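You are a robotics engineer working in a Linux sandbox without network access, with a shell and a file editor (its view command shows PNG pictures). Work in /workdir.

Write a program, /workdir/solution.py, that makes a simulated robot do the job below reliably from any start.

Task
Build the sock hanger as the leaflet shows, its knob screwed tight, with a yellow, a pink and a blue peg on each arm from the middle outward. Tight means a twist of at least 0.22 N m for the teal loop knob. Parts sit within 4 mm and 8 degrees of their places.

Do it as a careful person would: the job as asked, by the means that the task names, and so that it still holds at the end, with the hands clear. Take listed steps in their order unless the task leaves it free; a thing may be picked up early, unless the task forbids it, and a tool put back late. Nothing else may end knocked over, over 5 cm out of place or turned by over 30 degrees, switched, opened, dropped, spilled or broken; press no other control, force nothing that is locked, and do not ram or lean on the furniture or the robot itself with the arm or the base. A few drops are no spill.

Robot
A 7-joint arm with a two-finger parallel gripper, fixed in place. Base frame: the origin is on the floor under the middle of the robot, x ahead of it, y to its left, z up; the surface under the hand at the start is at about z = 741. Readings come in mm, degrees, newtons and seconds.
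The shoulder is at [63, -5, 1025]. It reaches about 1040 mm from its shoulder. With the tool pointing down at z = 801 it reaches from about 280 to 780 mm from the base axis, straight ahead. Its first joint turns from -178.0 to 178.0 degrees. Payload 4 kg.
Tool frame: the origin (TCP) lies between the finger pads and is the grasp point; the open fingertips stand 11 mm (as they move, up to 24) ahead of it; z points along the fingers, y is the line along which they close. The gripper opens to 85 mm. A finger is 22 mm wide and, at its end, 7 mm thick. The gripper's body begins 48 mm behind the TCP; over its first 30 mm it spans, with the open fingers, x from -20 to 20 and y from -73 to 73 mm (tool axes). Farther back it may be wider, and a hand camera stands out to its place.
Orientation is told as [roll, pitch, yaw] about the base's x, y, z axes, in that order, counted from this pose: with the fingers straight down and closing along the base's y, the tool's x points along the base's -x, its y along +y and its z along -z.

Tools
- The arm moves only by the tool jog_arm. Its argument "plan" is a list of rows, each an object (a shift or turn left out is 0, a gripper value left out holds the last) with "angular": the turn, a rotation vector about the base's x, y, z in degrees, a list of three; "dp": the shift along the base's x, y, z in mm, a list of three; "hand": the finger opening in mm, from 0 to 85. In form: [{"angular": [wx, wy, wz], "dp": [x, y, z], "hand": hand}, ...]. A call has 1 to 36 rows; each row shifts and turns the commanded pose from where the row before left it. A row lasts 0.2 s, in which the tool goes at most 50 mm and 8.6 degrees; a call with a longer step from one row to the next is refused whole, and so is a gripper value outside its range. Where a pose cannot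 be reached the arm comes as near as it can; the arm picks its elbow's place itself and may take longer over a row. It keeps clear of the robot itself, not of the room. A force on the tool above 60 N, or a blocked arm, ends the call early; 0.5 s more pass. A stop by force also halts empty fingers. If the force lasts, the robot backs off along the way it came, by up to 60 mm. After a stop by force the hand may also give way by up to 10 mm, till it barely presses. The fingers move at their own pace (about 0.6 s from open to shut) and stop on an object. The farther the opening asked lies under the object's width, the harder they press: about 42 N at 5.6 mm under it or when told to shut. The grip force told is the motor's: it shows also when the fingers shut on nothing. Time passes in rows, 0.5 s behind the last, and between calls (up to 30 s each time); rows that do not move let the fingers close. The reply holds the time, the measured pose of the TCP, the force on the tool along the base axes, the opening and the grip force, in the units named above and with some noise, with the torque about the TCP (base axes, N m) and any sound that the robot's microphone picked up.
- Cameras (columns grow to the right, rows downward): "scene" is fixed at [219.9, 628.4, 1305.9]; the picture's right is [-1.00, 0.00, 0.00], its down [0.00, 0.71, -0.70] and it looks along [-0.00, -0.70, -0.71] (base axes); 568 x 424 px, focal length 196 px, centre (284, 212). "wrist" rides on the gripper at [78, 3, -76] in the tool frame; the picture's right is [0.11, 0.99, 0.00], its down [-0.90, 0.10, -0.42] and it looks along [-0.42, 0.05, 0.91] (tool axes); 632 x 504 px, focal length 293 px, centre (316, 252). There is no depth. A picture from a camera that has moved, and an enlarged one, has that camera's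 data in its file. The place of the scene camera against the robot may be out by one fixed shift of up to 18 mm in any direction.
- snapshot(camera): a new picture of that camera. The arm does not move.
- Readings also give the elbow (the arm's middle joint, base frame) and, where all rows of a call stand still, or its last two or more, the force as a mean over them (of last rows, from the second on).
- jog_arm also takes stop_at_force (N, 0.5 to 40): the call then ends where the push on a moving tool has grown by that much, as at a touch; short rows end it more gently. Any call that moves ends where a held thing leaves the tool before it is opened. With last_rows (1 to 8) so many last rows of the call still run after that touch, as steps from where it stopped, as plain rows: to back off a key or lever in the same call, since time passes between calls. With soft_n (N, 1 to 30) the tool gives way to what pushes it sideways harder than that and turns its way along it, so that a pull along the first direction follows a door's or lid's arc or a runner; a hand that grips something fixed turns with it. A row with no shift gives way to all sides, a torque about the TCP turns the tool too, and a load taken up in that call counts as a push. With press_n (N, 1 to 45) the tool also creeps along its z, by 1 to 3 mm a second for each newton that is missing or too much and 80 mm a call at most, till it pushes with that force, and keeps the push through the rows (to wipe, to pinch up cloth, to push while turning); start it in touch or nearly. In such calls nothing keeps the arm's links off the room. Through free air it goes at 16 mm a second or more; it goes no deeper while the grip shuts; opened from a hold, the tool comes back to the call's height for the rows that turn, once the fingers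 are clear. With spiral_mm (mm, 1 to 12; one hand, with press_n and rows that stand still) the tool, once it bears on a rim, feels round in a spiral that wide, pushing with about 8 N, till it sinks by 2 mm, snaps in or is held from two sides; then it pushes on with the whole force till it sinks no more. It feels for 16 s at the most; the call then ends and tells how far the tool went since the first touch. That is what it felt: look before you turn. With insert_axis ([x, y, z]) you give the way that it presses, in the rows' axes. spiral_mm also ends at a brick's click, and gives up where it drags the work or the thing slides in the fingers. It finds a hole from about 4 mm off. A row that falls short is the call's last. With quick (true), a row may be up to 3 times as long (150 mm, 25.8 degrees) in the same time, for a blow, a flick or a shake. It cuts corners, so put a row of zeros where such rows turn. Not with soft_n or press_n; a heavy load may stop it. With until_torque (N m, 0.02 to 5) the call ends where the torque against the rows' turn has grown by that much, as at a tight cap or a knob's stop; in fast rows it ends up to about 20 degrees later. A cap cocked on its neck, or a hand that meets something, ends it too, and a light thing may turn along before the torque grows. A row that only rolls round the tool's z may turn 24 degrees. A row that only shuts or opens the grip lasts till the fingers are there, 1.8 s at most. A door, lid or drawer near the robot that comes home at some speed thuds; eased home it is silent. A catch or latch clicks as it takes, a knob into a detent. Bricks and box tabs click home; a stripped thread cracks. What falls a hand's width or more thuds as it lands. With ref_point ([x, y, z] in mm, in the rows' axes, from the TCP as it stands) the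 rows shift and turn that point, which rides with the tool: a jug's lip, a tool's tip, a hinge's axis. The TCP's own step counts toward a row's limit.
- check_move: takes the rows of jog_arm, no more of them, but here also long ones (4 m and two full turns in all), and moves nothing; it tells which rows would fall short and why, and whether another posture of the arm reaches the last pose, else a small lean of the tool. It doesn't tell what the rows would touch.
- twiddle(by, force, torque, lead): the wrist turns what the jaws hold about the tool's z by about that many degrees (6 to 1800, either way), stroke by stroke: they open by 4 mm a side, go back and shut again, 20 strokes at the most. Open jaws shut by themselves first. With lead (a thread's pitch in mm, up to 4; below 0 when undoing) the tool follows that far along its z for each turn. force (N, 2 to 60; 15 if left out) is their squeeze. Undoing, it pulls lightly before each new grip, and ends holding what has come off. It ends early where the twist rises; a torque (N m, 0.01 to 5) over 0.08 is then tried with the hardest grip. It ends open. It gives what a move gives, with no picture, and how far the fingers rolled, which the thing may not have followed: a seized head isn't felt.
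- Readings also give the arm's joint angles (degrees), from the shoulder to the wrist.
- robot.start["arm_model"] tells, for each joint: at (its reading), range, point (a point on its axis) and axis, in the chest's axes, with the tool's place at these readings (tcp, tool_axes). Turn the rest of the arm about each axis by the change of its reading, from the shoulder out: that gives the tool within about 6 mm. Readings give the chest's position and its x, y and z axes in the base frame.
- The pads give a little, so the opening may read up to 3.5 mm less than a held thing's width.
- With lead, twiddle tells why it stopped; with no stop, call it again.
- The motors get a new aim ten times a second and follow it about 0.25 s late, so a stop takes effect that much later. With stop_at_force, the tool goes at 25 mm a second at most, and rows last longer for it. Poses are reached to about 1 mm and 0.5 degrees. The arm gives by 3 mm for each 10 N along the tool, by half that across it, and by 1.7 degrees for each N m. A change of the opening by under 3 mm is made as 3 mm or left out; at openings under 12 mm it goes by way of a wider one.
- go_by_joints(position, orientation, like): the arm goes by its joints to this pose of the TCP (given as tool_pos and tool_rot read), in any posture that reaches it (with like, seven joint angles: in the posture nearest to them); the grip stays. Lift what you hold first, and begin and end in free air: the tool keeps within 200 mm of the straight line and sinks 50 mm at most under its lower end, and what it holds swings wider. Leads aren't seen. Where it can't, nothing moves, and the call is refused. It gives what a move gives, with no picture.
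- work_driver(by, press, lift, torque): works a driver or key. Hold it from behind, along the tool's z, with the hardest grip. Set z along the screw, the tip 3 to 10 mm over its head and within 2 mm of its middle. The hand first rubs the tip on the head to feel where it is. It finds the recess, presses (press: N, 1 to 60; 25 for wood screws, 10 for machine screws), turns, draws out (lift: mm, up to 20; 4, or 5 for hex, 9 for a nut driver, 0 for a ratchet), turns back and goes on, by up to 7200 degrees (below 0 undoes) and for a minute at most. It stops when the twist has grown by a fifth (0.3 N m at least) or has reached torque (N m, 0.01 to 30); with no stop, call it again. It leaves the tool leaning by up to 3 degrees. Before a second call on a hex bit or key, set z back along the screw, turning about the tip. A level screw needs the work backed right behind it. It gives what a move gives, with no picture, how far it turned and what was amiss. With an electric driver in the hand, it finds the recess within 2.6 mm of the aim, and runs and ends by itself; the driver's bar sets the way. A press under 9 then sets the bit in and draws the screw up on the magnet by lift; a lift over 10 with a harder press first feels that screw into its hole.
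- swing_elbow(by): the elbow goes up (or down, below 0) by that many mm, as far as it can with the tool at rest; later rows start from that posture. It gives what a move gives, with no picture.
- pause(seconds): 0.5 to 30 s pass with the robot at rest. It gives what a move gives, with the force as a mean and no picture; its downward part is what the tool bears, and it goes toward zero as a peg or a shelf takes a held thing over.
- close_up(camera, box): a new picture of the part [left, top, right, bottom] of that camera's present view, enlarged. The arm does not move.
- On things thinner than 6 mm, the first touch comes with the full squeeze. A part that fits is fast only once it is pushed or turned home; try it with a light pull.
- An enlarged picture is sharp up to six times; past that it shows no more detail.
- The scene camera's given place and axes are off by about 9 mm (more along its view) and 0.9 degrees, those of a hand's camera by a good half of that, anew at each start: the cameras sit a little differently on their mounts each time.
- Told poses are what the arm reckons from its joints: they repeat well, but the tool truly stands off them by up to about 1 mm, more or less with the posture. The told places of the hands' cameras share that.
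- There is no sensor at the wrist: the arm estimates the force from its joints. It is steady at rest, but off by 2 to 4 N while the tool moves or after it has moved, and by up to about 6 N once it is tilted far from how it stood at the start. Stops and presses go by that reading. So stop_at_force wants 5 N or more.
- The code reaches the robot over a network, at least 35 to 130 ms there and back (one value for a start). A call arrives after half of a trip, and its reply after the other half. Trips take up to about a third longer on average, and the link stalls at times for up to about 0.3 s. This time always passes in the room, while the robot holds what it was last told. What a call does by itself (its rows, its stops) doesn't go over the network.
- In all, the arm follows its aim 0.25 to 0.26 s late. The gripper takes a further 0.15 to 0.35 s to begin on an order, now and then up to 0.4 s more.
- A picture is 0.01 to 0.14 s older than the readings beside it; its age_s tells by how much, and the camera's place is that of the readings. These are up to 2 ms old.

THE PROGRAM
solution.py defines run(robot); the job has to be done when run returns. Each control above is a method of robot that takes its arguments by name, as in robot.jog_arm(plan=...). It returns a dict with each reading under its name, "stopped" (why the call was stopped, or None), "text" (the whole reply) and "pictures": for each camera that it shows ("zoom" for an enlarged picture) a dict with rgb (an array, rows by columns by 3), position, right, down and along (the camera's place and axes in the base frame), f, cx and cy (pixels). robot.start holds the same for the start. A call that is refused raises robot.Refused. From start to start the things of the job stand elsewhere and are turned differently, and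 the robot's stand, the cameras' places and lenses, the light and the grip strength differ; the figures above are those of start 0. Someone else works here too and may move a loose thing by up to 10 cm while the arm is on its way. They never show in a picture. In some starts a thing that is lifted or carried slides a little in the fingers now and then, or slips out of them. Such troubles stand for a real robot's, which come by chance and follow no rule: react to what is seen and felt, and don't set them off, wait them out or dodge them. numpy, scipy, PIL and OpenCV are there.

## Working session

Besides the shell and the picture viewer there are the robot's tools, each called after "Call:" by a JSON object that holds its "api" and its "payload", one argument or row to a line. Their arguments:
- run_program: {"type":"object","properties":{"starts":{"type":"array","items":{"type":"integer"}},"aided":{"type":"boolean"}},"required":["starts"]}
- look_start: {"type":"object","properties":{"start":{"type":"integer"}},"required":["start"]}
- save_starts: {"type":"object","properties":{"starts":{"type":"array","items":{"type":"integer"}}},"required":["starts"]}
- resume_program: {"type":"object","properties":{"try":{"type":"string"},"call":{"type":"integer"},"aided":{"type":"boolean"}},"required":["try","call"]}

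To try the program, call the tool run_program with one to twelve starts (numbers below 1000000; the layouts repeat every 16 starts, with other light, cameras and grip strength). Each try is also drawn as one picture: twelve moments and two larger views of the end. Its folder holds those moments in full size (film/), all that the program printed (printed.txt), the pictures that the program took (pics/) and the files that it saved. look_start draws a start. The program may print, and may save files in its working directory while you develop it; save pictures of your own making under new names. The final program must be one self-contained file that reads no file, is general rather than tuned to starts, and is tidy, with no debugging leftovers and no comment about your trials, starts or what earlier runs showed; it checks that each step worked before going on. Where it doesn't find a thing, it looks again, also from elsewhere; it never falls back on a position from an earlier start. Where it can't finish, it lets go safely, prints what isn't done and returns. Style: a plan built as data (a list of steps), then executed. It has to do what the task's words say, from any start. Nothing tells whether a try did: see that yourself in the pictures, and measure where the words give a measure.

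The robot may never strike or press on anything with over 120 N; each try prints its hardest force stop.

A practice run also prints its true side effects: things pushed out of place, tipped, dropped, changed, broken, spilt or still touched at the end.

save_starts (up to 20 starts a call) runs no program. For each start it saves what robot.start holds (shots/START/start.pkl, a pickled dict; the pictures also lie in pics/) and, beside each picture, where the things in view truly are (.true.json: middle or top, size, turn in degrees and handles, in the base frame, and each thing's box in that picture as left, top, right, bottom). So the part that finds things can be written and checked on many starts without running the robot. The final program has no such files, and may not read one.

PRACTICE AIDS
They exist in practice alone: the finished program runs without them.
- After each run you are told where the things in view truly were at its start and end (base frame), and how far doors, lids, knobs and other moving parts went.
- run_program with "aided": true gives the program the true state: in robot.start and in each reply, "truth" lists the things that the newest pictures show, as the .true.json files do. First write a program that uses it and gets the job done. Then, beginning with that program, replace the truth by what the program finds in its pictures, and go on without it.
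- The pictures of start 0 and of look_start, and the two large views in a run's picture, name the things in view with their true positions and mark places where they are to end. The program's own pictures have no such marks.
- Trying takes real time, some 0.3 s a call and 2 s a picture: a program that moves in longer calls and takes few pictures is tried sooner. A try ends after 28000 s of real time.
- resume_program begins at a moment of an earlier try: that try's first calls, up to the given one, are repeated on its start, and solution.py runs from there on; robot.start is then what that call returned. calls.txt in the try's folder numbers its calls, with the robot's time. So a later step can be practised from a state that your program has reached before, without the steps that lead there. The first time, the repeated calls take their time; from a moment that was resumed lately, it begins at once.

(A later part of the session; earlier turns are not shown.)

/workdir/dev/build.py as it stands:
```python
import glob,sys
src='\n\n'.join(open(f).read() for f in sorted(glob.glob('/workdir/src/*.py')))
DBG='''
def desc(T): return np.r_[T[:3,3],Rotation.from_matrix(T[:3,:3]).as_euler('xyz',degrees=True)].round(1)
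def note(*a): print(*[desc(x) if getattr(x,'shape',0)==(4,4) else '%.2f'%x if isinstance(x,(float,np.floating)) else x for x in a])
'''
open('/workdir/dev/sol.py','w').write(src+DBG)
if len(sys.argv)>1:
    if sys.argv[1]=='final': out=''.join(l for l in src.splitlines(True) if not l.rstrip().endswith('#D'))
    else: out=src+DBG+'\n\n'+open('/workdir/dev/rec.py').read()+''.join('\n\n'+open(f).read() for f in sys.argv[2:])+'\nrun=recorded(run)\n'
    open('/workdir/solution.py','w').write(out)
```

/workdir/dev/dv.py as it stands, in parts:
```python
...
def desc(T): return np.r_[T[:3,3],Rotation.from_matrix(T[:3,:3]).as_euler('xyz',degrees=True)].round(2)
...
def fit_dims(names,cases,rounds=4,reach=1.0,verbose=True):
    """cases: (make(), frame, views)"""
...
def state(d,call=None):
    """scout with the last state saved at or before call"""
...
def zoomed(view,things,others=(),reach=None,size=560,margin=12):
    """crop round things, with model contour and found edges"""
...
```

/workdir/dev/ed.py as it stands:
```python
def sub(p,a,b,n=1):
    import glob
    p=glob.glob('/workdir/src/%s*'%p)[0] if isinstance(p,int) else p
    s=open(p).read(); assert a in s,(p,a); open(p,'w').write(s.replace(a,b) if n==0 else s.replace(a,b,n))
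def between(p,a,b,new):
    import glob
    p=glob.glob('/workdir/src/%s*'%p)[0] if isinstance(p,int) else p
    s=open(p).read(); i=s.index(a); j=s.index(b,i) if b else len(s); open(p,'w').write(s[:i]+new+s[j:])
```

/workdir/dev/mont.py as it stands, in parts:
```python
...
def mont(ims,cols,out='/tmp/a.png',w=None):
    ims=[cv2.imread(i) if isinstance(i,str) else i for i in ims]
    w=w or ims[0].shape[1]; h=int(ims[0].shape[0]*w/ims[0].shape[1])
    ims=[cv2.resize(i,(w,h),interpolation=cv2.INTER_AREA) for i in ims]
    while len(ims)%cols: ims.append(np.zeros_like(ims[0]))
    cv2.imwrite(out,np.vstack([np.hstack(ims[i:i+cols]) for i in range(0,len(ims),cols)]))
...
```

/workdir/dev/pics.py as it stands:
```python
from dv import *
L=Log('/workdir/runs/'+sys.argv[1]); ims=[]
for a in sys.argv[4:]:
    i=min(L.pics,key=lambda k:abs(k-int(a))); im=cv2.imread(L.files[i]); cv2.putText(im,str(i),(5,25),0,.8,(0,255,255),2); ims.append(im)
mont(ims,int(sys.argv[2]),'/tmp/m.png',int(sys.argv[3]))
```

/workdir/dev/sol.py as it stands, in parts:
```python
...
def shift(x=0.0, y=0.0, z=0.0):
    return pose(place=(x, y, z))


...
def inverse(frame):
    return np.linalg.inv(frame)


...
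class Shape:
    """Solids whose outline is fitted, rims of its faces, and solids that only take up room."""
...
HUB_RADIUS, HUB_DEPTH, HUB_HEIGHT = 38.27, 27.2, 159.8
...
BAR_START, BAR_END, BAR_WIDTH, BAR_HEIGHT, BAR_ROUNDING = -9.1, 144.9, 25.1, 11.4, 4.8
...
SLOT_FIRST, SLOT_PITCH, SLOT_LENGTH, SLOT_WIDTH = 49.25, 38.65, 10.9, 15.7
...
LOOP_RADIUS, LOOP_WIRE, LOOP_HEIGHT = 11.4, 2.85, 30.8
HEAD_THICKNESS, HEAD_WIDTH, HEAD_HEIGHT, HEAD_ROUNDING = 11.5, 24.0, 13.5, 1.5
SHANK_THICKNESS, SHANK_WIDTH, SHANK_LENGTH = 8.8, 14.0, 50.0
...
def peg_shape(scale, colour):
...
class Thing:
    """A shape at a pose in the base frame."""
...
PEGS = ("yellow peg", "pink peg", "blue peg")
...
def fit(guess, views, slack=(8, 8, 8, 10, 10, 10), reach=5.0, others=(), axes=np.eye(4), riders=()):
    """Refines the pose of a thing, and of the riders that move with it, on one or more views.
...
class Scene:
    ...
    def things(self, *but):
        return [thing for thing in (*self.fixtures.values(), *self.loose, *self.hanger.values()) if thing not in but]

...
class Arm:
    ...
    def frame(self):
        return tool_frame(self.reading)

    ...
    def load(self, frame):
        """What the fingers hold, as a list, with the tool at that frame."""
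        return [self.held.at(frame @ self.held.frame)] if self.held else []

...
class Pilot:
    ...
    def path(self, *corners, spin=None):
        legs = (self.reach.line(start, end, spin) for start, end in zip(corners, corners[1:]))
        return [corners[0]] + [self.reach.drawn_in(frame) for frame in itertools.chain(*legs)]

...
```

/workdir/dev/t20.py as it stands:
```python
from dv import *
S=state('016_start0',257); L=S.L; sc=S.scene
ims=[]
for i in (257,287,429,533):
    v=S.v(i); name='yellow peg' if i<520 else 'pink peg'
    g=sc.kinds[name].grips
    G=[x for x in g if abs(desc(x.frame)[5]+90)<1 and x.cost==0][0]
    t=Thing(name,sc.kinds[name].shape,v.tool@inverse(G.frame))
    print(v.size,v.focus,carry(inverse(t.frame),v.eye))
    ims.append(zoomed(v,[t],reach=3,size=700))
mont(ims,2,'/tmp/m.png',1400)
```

View /tmp/m.png

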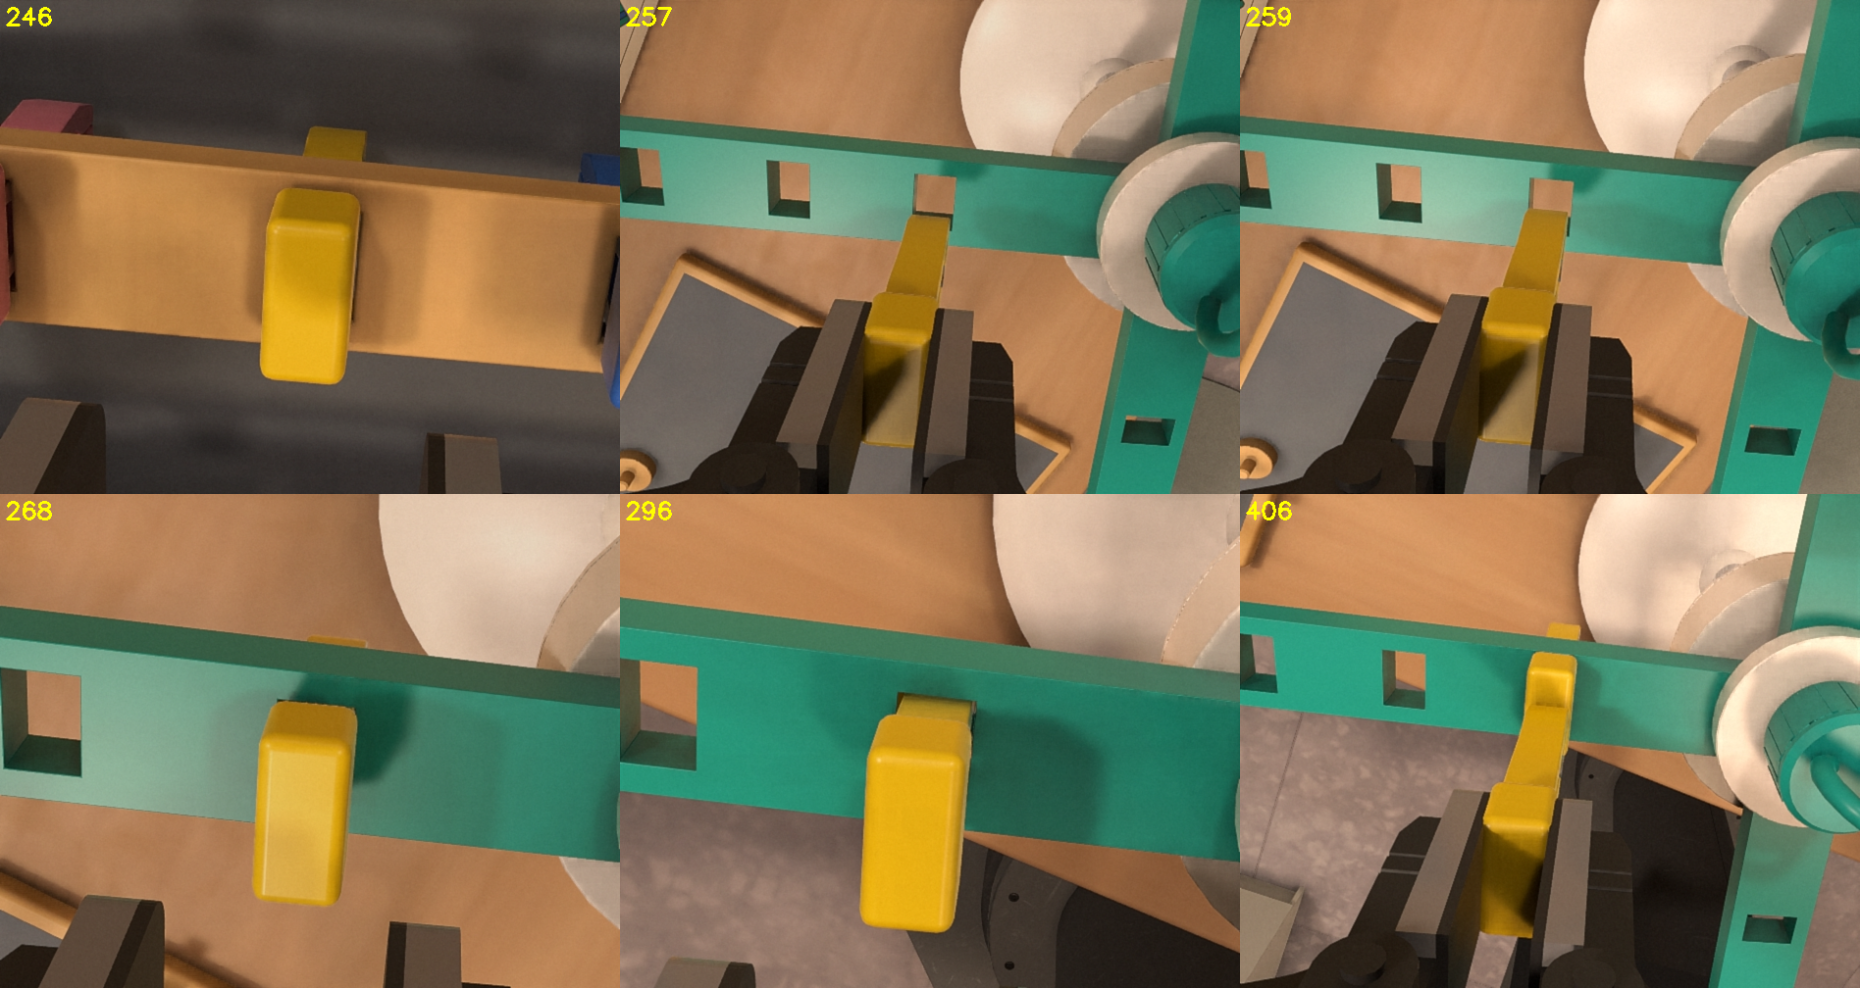

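```bash
cd /workdir && echo $PYTHONPATH; python3 dev/t20.py
```

```text
[632 504] 706.3 [ -9.63 -75.08 104.99]
[632 504] 712.0 [ -9.4  -75.27 104.64]
[632 504] 709.2 [ -9.58 -75.18 105.23]
[632 504] 693.1 [ -9.38 -75.59 104.9 ]<sys>:0: UserWarning: Gimbal lock detected. Setting third angle to zero since it is not possible to uniquely determine all angles.
```

View /tmp/m.png

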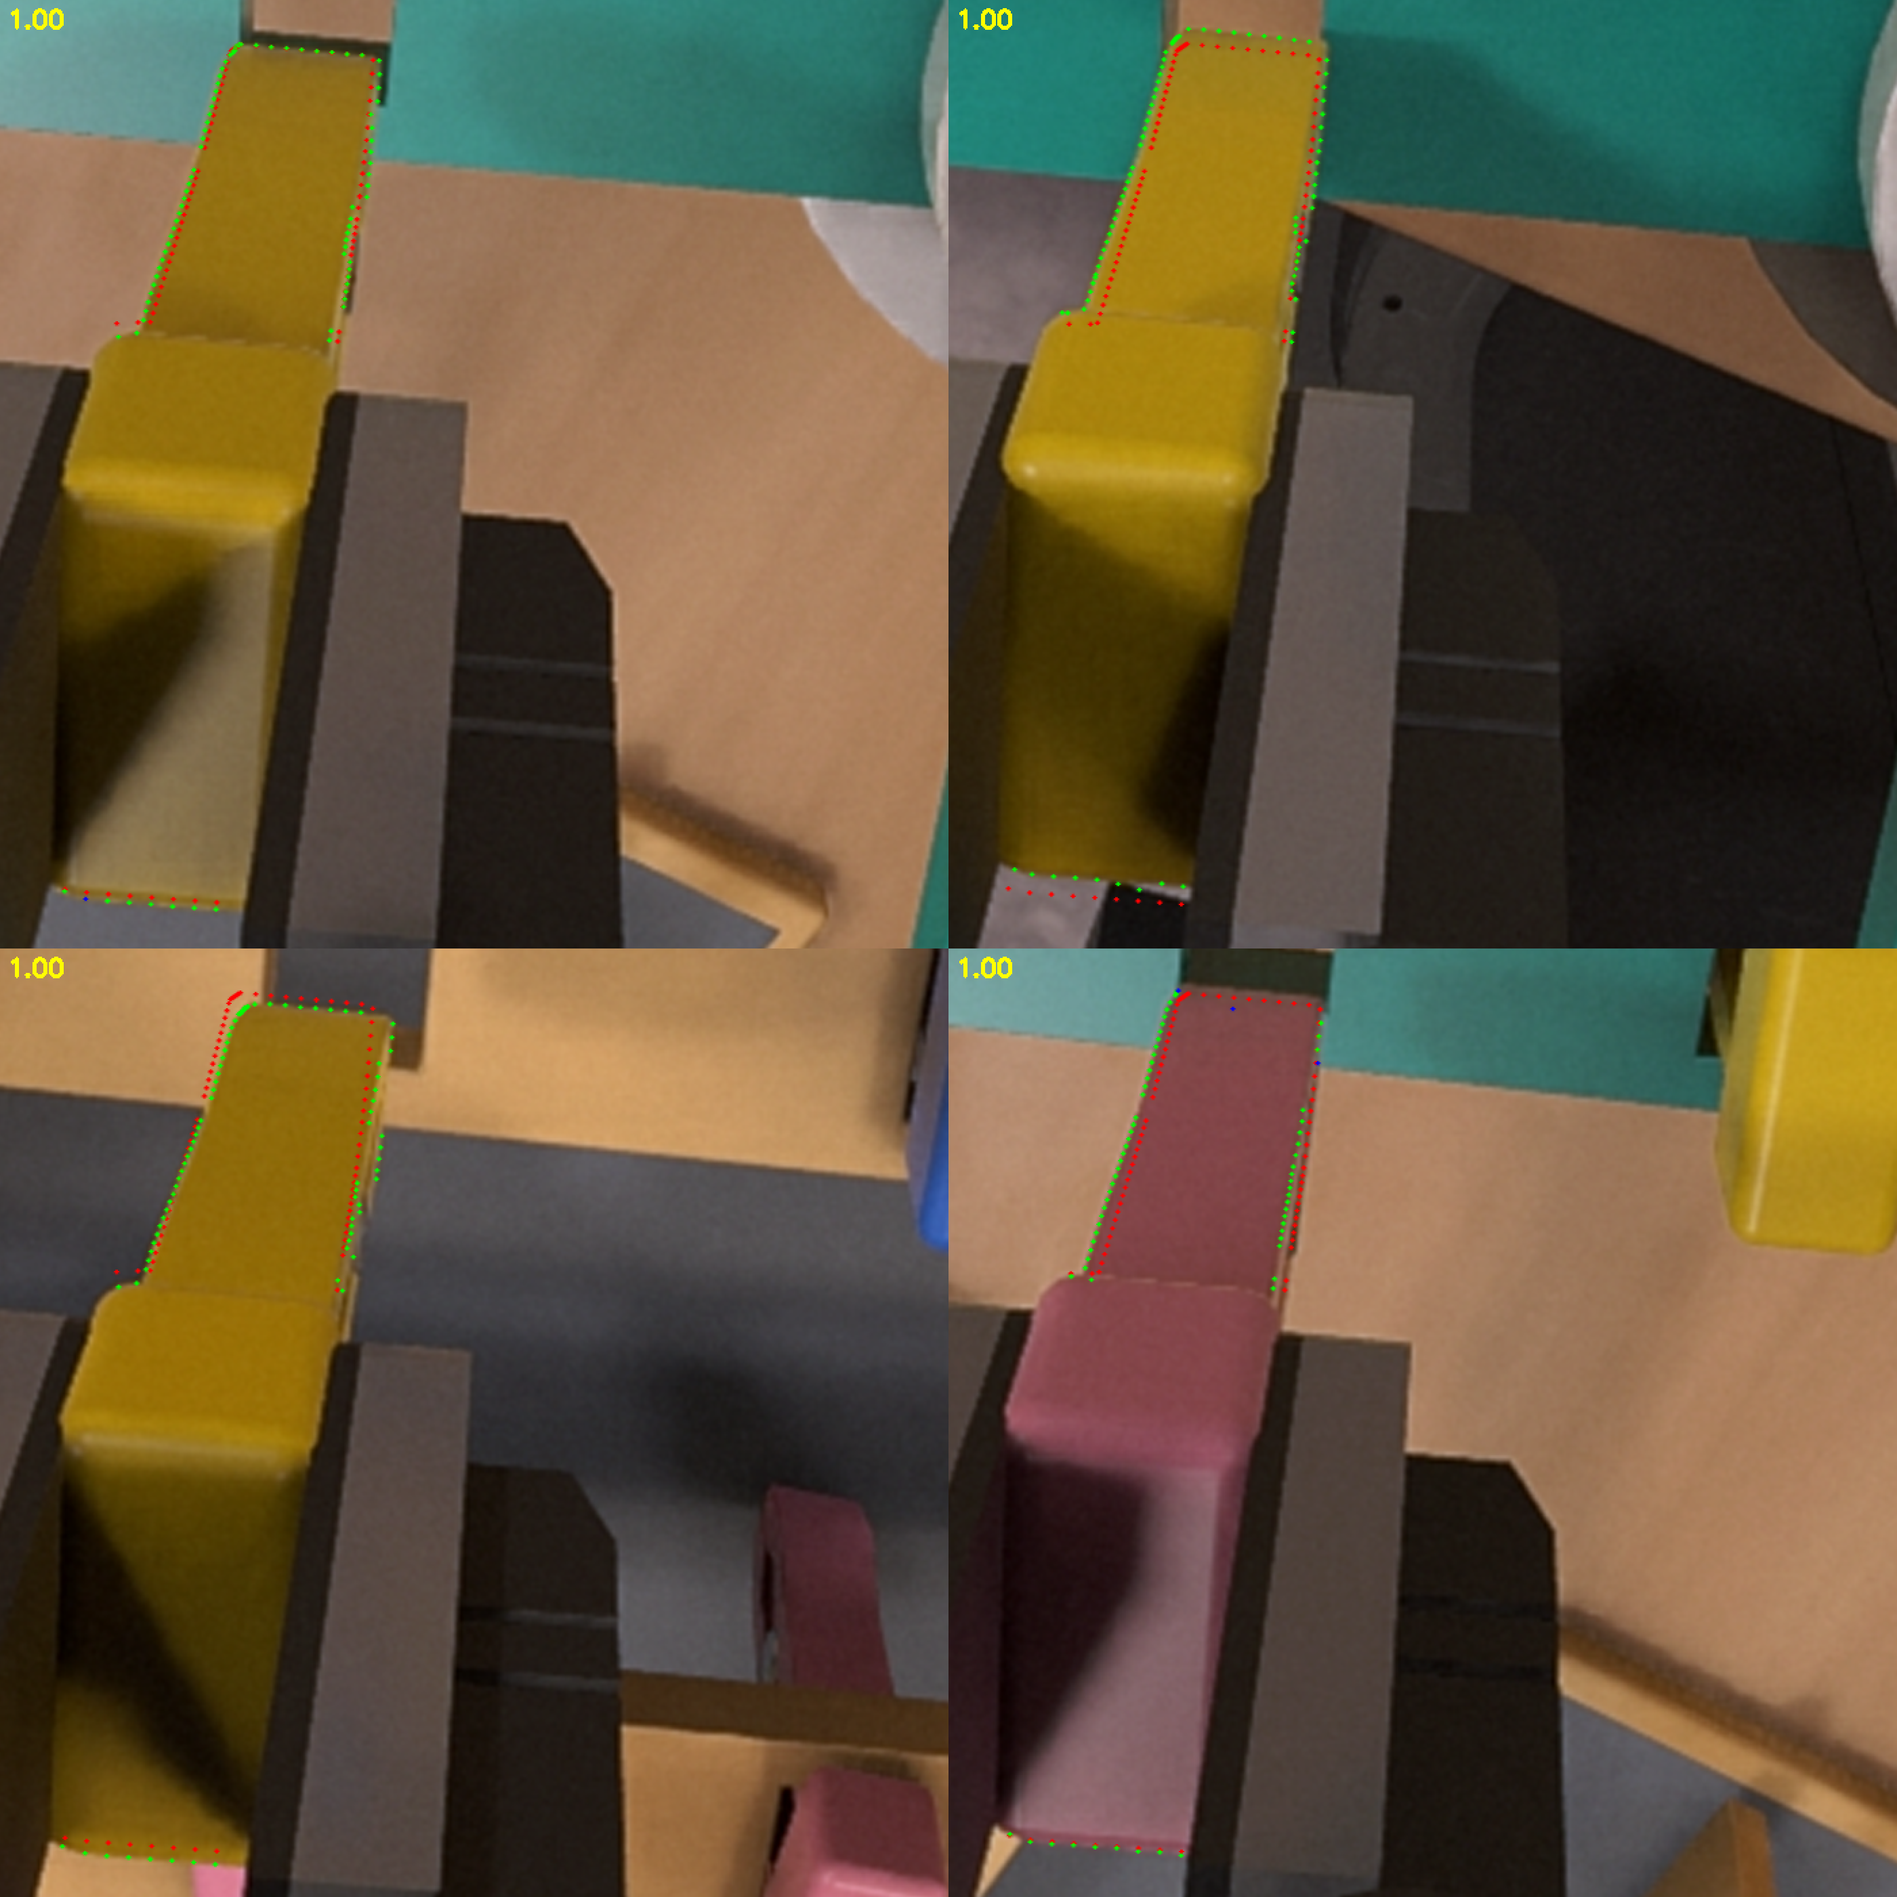

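```bash
cd /workdir && python3 dev/pics.py 016_start0 3 1800 301 304 488 490 482 516; python3 - <<'E'
import pickle
L=pickle.load(open('/workdir/runs/016_start0/log.pkl','rb'))
for i in (268,296,304,482,490,516,543):
    for t in L[i][2].get('truth',[]):
        if 'peg' in t['name'] and t.get('middle',[0,0,0])[2]>850: print(i,{k:v for k,v in t.items() if k not in('box','boxes')})
E
```

```text
(no output)
```

View /tmp/m.png

```text
read_image /tmp/m.png failed: ret.returncode=1, ret.stderr=b'convert: the picture is 5400x2870 pixels; each side may be at most 4096\n'
```

```bash
cd /workdir && cat dev/mont.py; python3 dev/pics.py 016_start0 3 600 301 304 488 490 482 516; python3 - <<'E'
import pickle
L=pickle.load(open('/workdir/runs/016_start0/log.pkl','rb'))
print([i for i in range(len(L)) if L[i][2].get('truth')][:40])
for t in L[0][2]['truth']:
    if 'peg' in t['name']: print(t); break
E
```

```text
import sys,cv2,numpy as np
def mont(ims,cols,out='/tmp/a.png',w=None):
    ims=[cv2.imread(i) if isinstance(i,str) else i for i in ims]
    w=w or ims[0].shape[1]; h=int(ims[0].shape[0]*w/ims[0].shape[1])
    ims=[cv2.resize(i,(w,h),interpolation=cv2.INTER_AREA) for i in ims]
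    while len(ims)%cols: ims.append(np.zeros_like(ims[0]))
    cv2.imwrite(out,np.vstack([np.hstack(ims[i:i+cols]) for i in range(0,len(ims),cols)]))
if __name__=='__main__': mont(sys.argv[3:],int(sys.argv[1]),w=int(sys.argv[2]))
[0, 1, 2, 3, 4, 5, 6, 7, 8, 9, 10, 11, 12, 13, 14, 15, 16, 17, 18, 19, 20, 21, 22, 23, 24, 25, 26, 27, 28, 29, 30, 31, 32, 33, 34, 35, 36, 37, 38, 39]
{'name': 'yellow hanging peg', 'centre': [563.0, -141.0, 790.0], 'size': [12.0, 24.0, 64.0], 'yaw': 71.0, 'tilt': 0, 'foot_top_z': [758.0, 822.0]}
```

View /tmp/m.png

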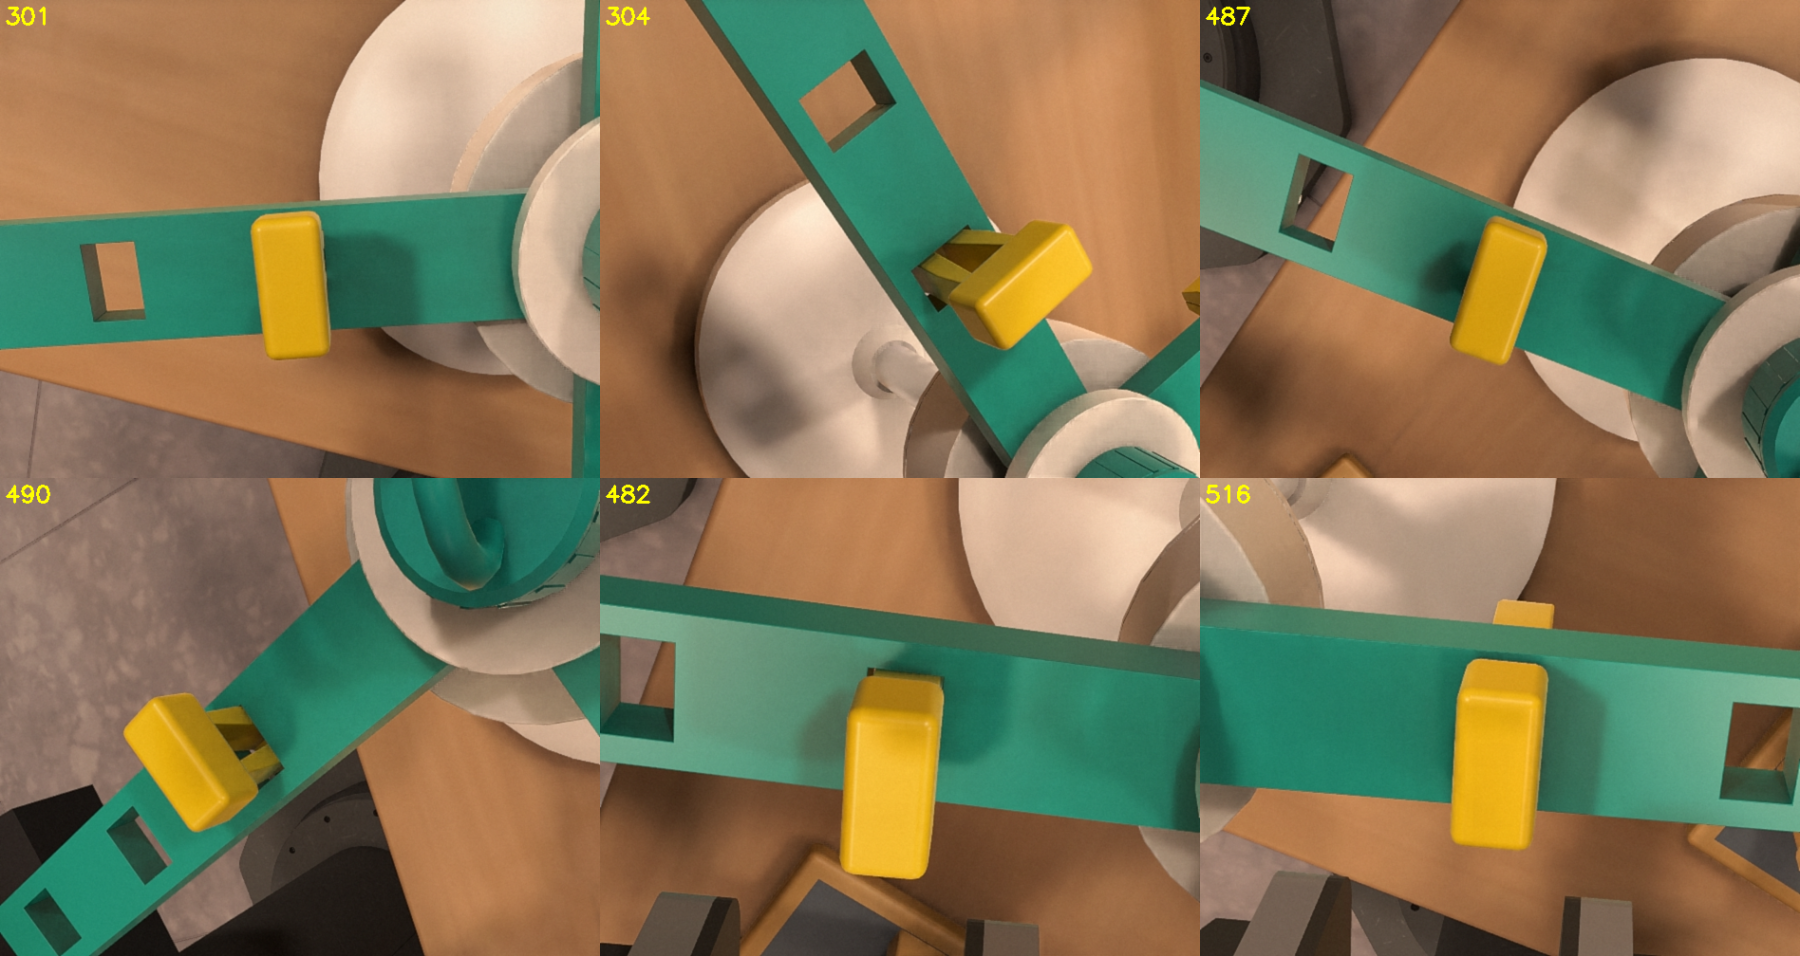

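```bash
cd /workdir && cat > dev/t21.py <<'E'
from dv import *
cal=pickle.load(open('/workdir/dev/cal.pkl','rb'))
R=[]
for d,(fix,hub,scale) in cal.items():
    T=pickle.load(open(d+'/log.pkl','rb'))[0][2]['truth']; table=hub[2,3]-HUB_HEIGHT*scale
    p=np.array([t['foot_top_z']+t['size']+[t['centre'][2]] for t in T if 'hanging peg' in t['name']]).mean(0)
    st=[t for t in T if 'stand' in t['name']][0]
    R.append([(p[0]-table)/scale,(p[1]-table)/scale,*(p[2:5]/scale),(p[5]-table)/scale,st['foot_top_z'][0]-table,scale])
print(np.array(R)); print(np.mean(R,0))
S=state('016_start0',257); L=S.L; sc=S.scene; s=sc.scale
cases=[]
for name,calls,h in (('arm 2',(296,301,304),13),('arm 3',(482,487,490),11)):
    S2=state('016_start0',calls[-1]); vs=[S.v(i) for i in calls]; host=S2.scene.hanger[name]
    for v in vs: v.blockers.append(host)
    t=Thing('p',sc.kinds['yellow peg'].shape,host.frame@shift(s*SLOT_FIRST,0,s*BAR_HEIGHT+h))
    mk=lambda: Shape('yellow',sol.peg_shape(s,'yellow').solids[:1],[],sol.peg_shape(s,'yellow').solids[1:])
    t=fit(Thing('p',mk(),t.frame),vs); print(desc(inverse(host.frame)@t.frame),t.quality); cases.append((mk,t.frame,vs))
T=fit_dims(['HEAD_THICKNESS','HEAD_WIDTH','HEAD_HEIGHT','HEAD_ROUNDING'],cases)
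ims=[zoomed(v,[t],reach=1,size=500) for t,c in zip(T,cases) for v in c[2]]
mont(ims,3,'/tmp/m.png',500)
E
python3 dev/t21.py
```

```text
[[16.86 81.12 12.05 24.1  64.26 48.99 -0.2   1.  ]
 [17.34 80.87 11.55 24.06 63.53 49.1   0.01  1.04]
 [18.68 81.37 11.3  23.64 63.72 50.54  1.18  0.97]
 [17.62 80.49 11.15 24.33 63.88 49.05  0.38  0.99]
 [17.59 81.16 11.92 23.84 63.57 49.38 -0.29  1.01]
 [16.92 80.6  11.12 24.26 63.68 49.27 -0.26  0.99]
 [17.86 81.45 11.1  24.23 63.59 50.16  0.69  0.99]
 [18.32 81.41 12.02 24.04 63.09 49.36  0.29  1.  ]
 [18.38 81.06 11.94 23.88 63.67 49.22  0.48  1.01]
 [17.76 81.55 11.6  24.16 63.79 49.65  0.37  1.03]
 [17.43 80.61 11.21 24.46 63.18 49.02  0.11  0.98]
 [17.4  81.94 11.27 24.59 63.51 50.19 -0.01  0.98]]
[17.68 81.14 11.52 24.13 63.62 49.5   0.23  1.  ]
[48.77 -2.85 30.61  2.02  0.21 -0.36] 0.8632043
[48.81 -1.02 24.3   2.22 -0.35  0.49] 0.9418975
HEAD_THICKNESS=11.60(0.05), HEAD_WIDTH=24.13(0.08), HEAD_HEIGHT=13.51(0.14), HEAD_ROUNDING=2.00(0.08) | med 0.084
```

View /tmp/m.png

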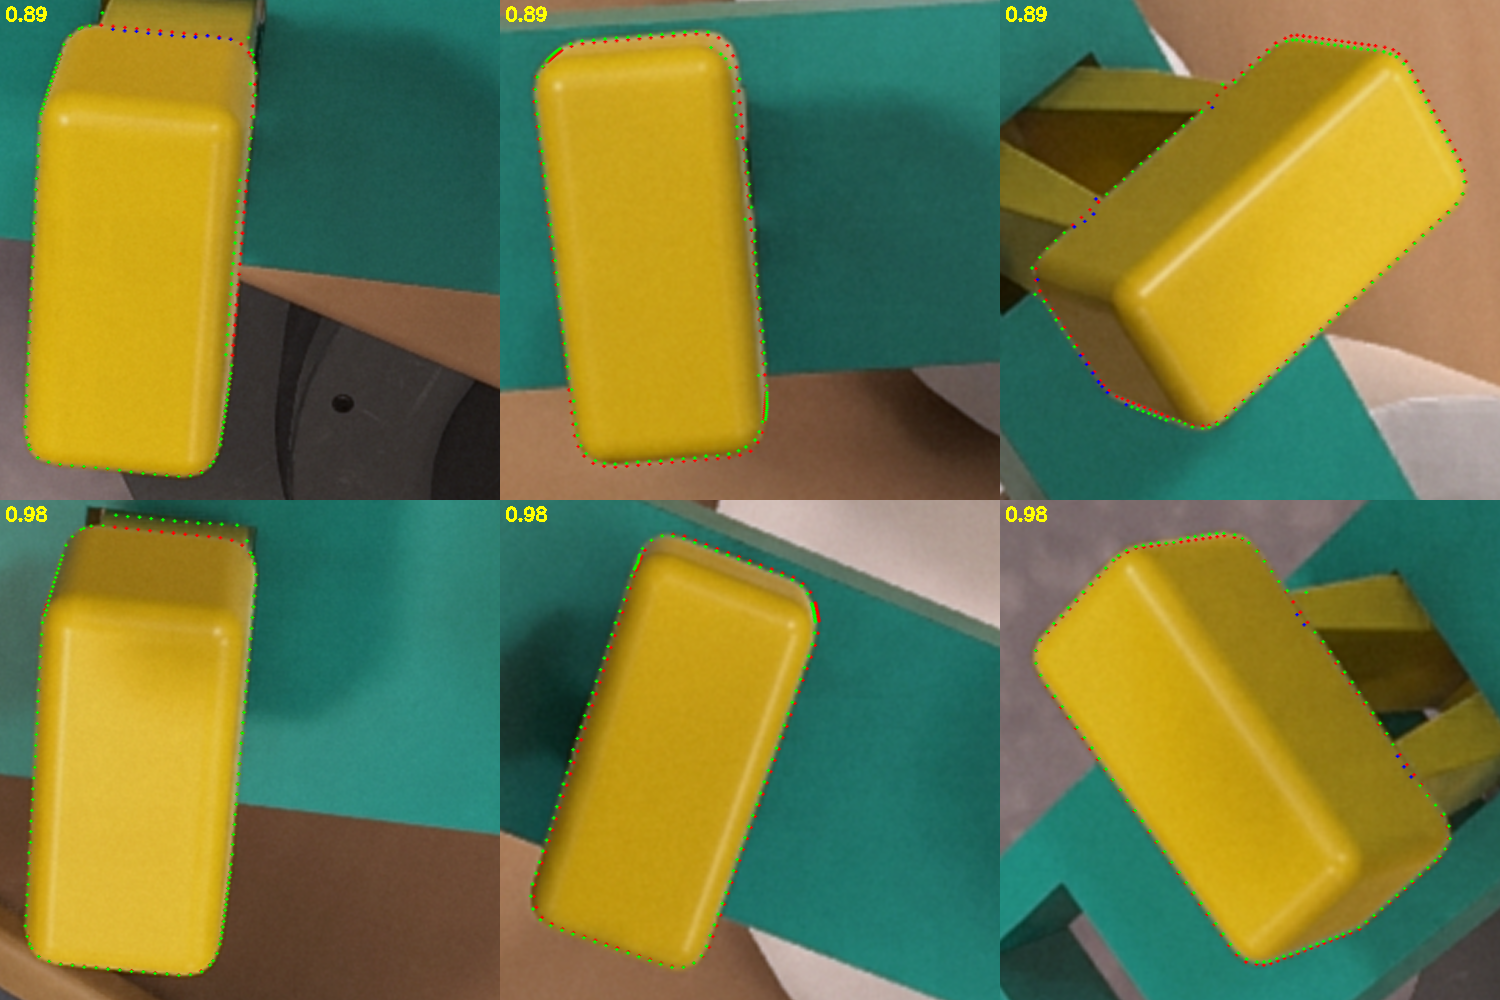

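```bash
cd /workdir && python3 - <<'E'
import sys; sys.path.insert(0,'dev')
from ed import *
sub(10,'11.5, 24.0, 13.5, 1.5','11.55, 24.1, 13.5, 2.0')
E
cat > dev/t21.py <<'E'
from dv import *
S=state('016_start0',257); L=S.L; sc=S.scene; s=sc.scale
ims=[]
for name,calls,h in (('arm 2',(296,301,304),19),('arm 3',(482,487,490),13)):
    S2=state('016_start0',calls[-1]); vs=[S.v(i) for i in calls]; host=S2.scene.hanger[name]
    t=Thing('p',sc.kinds['yellow peg'].shape,host.frame@shift(s*SLOT_FIRST,-1,s*BAR_HEIGHT+h))
    t=fit(t,vs,others=[host]); h2=fit(host,vs,(2,2,.2,.3,.3,2),3,[t]+[x for x in S2.scene.things(host) if x.kind not in PEGS])
    print(desc(inverse(host.frame)@h2.frame),h2.quality,desc(inverse(h2.frame)@t.frame),t.quality)
    ims+=[zoomed(v,[t],[h2],size=600,margin=30) for v in (vs[0],vs[2])]
for i in list(range(262,268))+list(range(290,296))+list(range(476,482)):
    n,kw,r=L.L[i]
    print(i,n,r.get('tool_pos'),r.get('ft_force'),r.get('opening'),r.get('stopped'),r.get('sound'),[(t['centre'],t['tilt']) for t in r['truth'] if 'hanging peg' in t['name'] and t['centre'][2]>850])
mont(ims,2,'/tmp/m.png',600)
E
python3 dev/t21.py
```

```text
[-0.16  0.55 -0.92  0.36 -0.4  -1.75] 0.82813436 [49.46 -1.99 31.84  0.56 -0.79  1.59] 0.902598
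[ 0.16  1.09 -0.74  0.27 -0.41 -1.08] 0.9136406 [48.86 -1.33 25.33  1.9  -0.04  1.55] 0.9561396
262 jog_arm [548.0, 198.0, 989.0] [0.6, -1.3, 0.2] 11.5 None None [([548.0, 199.0, 946.0], 2)]
263 jog_arm [548.5, 198.0, 982.5] [1.9, -0.4, 1.3] 11.5 None None [([549.0, 199.0, 939.0], 2)]
264 jog_arm [548.8, 198.8, 969.1] [-0.5, 0.5, 0.4] 11.5 stopped in row 5: the force on the tool changed by as much as was asked; the commanded pose now lies on the row's line, as far along as the tool got None [([549.0, 200.0, 926.0], 2)]
265 jog_arm [548.2, 199.3, 947.6] [-1.1, 2.2, 7.1] 11.5 None None [([548.0, 201.0, 904.0], 2)]
266 jog_arm [548.2, 199.3, 947.8] [-1.1, -0.3, 1.4] 21.1 None None [([548.0, 201.0, 905.0], 2)]
267 jog_arm [547.3, 195.7, 998.6] [1.2, -0.9, 0.4] 21.1 None None [([548.0, 201.0, 905.0], 2)]
290 jog_arm [465.3, 255.4, 988.0] [0.2, -1.7, 1.0] 11.5 None None [([464.0, 255.0, 944.0], 2), ([548.0, 201.0, 905.0], 2)]
291 jog_arm [464.2, 256.3, 982.9] [1.4, -0.5, 2.3] 11.5 None None [([464.0, 256.0, 939.0], 1), ([548.0, 201.0, 905.0], 2)]
292 jog_arm [463.4, 256.3, 964.8] [-0.7, -1.5, -0.1] 11.5 stopped in row 6: the force on the tool changed by as much as was asked; the commanded pose now lies on the row's line, as far along as the tool got None [([463.0, 256.0, 921.0], 2), ([548.0, 201.0, 905.0], 2)]
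293 jog_arm [463.9, 256.8, 957.5] [-2.5, -2.7, -0.6] 11.5 stopped in row 4: the force on the tool changed by as much as was asked; the commanded pose now lies on the row's line, as far along as the tool got None [([463.0, 256.0, 914.0], 2), ([548.0, 201.0, 905.0], 2)]
294 jog_arm [465.2, 256.7, 957.6] [0.0, -1.7, 1.4] 21.1 None None [([463.0, 256.0, 914.0], 2), ([548.0, 201.0, 905.0], 2)]
295 jog_arm [466.9, 256.3, 1012.6] [1.6, -0.3, 1.1] 21.1 None None [([463.0, 256.0, 914.0], 2), ([548.0, 201.0, 905.0], 2)]
476 jog_arm [407.0, 174.1, 986.5] [0.1, 0.5, -0.2] 11.5 None None [([465.0, 256.0, 894.0], 0), ([548.0, 201.0, 905.0], 2), ([407.0, 172.0, 944.0], 1)]
477 jog_arm [407.1, 174.3, 982.5] [0.2, 0.9, 1.3] 11.5 None None [([465.0, 256.0, 894.0], 0), ([548.0, 201.0, 905.0], 2), ([407.0, 172.0, 940.0], 1)]
478 jog_arm [407.0, 172.9, 951.4] [0.2, -2.1, 0.1] 11.5 stopped in row 9: the force on the tool changed by as much as was asked; the commanded pose now lies on the row's line, as far along as the tool got None [([464.0, 256.0, 894.0], 0), ([548.0, 201.0, 905.0], 2), ([407.0, 171.0, 909.0], 2)]
479 jog_arm [407.1, 173.4, 950.2] [0.6, -3.0, -0.4] 11.5 stopped in row 3: the force on the tool changed by as much as was asked; the commanded pose now lies on the row's line, as far along as the tool got None [([464.0, 256.0, 894.0], 0), ([548.0, 201.0, 905.0], 2), ([407.0, 171.0, 908.0], 2)]
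480 jog_arm [407.4, 174.4, 950.8] [0.2, 0.1, 0.6] 21.1 None None [([464.0, 256.0, 894.0], 0), ([548.0, 201.0, 905.0], 2), ([407.0, 171.0, 908.0], 2)]
481 jog_arm [407.3, 175.4, 1005.8] [-0.2, -1.5, -1.8] 21.1 None None [([464.0, 256.0, 894.0], 0), ([548.0, 201.0, 905.0], 2), ([407.0, 171.0, 908.0], 2)]
```

View /tmp/m.png

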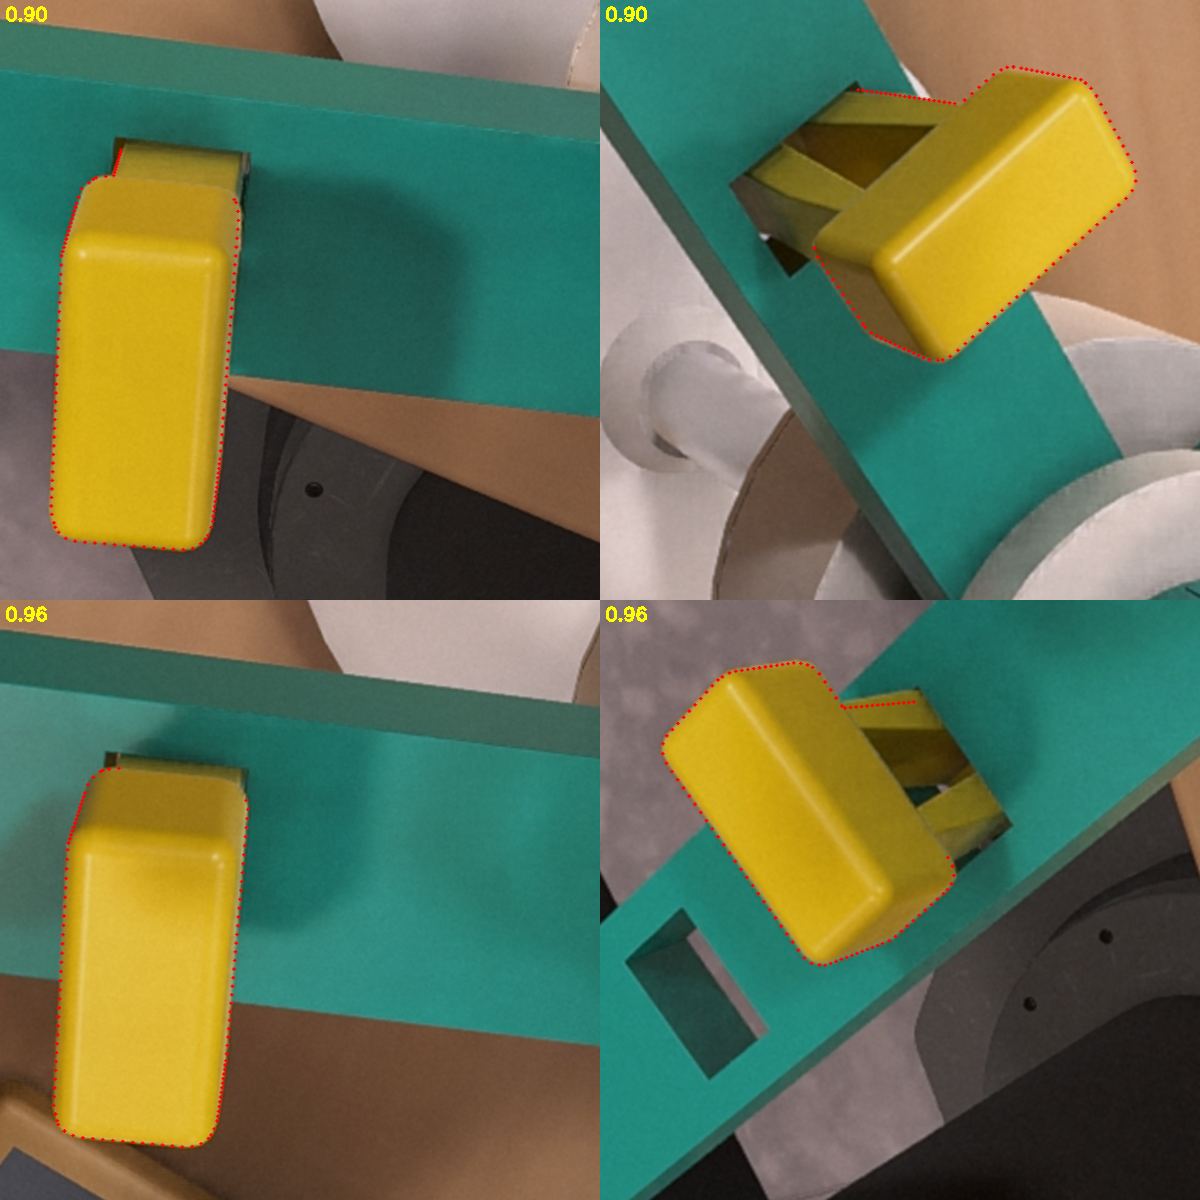

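```bash
cd /workdir && cat > dev/t22.py <<'E'
import pickle,numpy as np
np.set_printoptions(linewidth=200,suppress=True,precision=2)
for d in ('016_start0','016_start1'):
    L=pickle.load(open('/workdir/runs/%s/log.pkl'%d,'rb'))
    prev=None; D=[]
    for i,(n,kw,r) in enumerate(L):
        if 'tool_pos' not in r: continue
        p=np.array(r['tool_pos'])
        if n=='jog_arm' and prev is not None:
            dp=sum(np.array(x.get('dp',[0,0,0.])) for x in kw['plan']); D.append((i,np.linalg.norm(dp),r['stopped'] is not None,*(p-prev-dp)))
        prev=p
    D=np.array(D); ok=(D[:,2]==0)&(abs(D[:,3:]).max(1)<2.5)
    for a,b in ((0,.01),(.01,3),(3,7),(7,20),(20,60),(60,2000)):
        k=ok&(D[:,1]>=a)&(D[:,1]<b); print(a,b,k.sum(),D[k,3:].std(0))
    M=D[D[:,1]>.01]; o=(M[:,2]==0)&(abs(M[:,3:]).max(1)<2.5)
    for n in (1,2,3,5,8):
        print('sum of',n,np.std([M[j:j+n,3:].sum(0) for j in range(len(M)-n) if o[j:j+n].all()],0))
    if d=='016_start0':
        for i in (513,514,515,540,541,542): print(i,[(t['centre'],t['tilt']) for t in L[i][2]['truth'] if 'hanging peg' in t['name'] and t['centre'][2]>850])
E
python3 dev/t22.py
```

```text
0 0.01 90 [0.23 0.23 0.23]
0.01 3 23 [0.36 0.34 0.78]
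3 7 73 [0.35 0.33 0.43]
7 20 82 [0.32 0.39 0.46]
20 60 130 [0.37 0.32 0.39]
60 2000 171 [0.46 0.52 0.49]
sum of 1 [0.4  0.42 0.47]
sum of 2 [0.46 0.49 0.49]
sum of 3 [0.52 0.55 0.52]
sum of 5 [0.58 0.71 0.61]
sum of 8 [0.69 0.84 0.7 ]
513 [([464.0, 256.0, 894.0], 0), ([495.0, 115.0, 895.0], 0), ([548.0, 201.0, 905.0], 2), ([407.0, 171.0, 908.0], 2)]
514 [([464.0, 256.0, 894.0], 0), ([495.0, 115.0, 895.0], 0), ([548.0, 201.0, 905.0], 2), ([407.0, 171.0, 908.0], 2)]
515 [([464.0, 256.0, 894.0], 0), ([495.0, 115.0, 895.0], 0), ([548.0, 201.0, 905.0], 2), ([407.0, 171.0, 908.0], 2)]
540 [([464.0, 256.0, 894.0], 0), ([495.0, 115.0, 895.0], 0), ([548.0, 201.0, 904.0], 2), ([407.0, 171.0, 908.0], 2), ([586.0, 208.0, 897.0], 0)]
541 [([464.0, 256.0, 894.0], 0), ([495.0, 115.0, 895.0], 0), ([548.0, 201.0, 905.0], 2), ([407.0, 171.0, 908.0], 2), ([586.0, 208.0, 897.0], 0)]
542 [([464.0, 256.0, 894.0], 0), ([495.0, 115.0, 895.0], 0), ([548.0, 201.0, 905.0], 2), ([407.0, 171.0, 908.0], 2), ([586.0, 208.0, 897.0], 0)]
0 0.01 80 [0.17 0.16 0.25]
0.01 3 6 [0.7  0.19 0.48]
3 7 26 [0.36 0.28 0.39]
7 20 36 [0.39 0.29 0.41]
20 60 65 [0.35 0.45 0.39]
60 2000 160 [0.47 0.52 0.5 ]
sum of 1 [0.43 0.46 0.46]
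sum of 2 [0.51 0.52 0.52]
sum of 3 [0.55 0.58 0.55]
sum of 5 [0.63 0.72 0.62]
sum of 8 [0.77 0.82 0.71]
```

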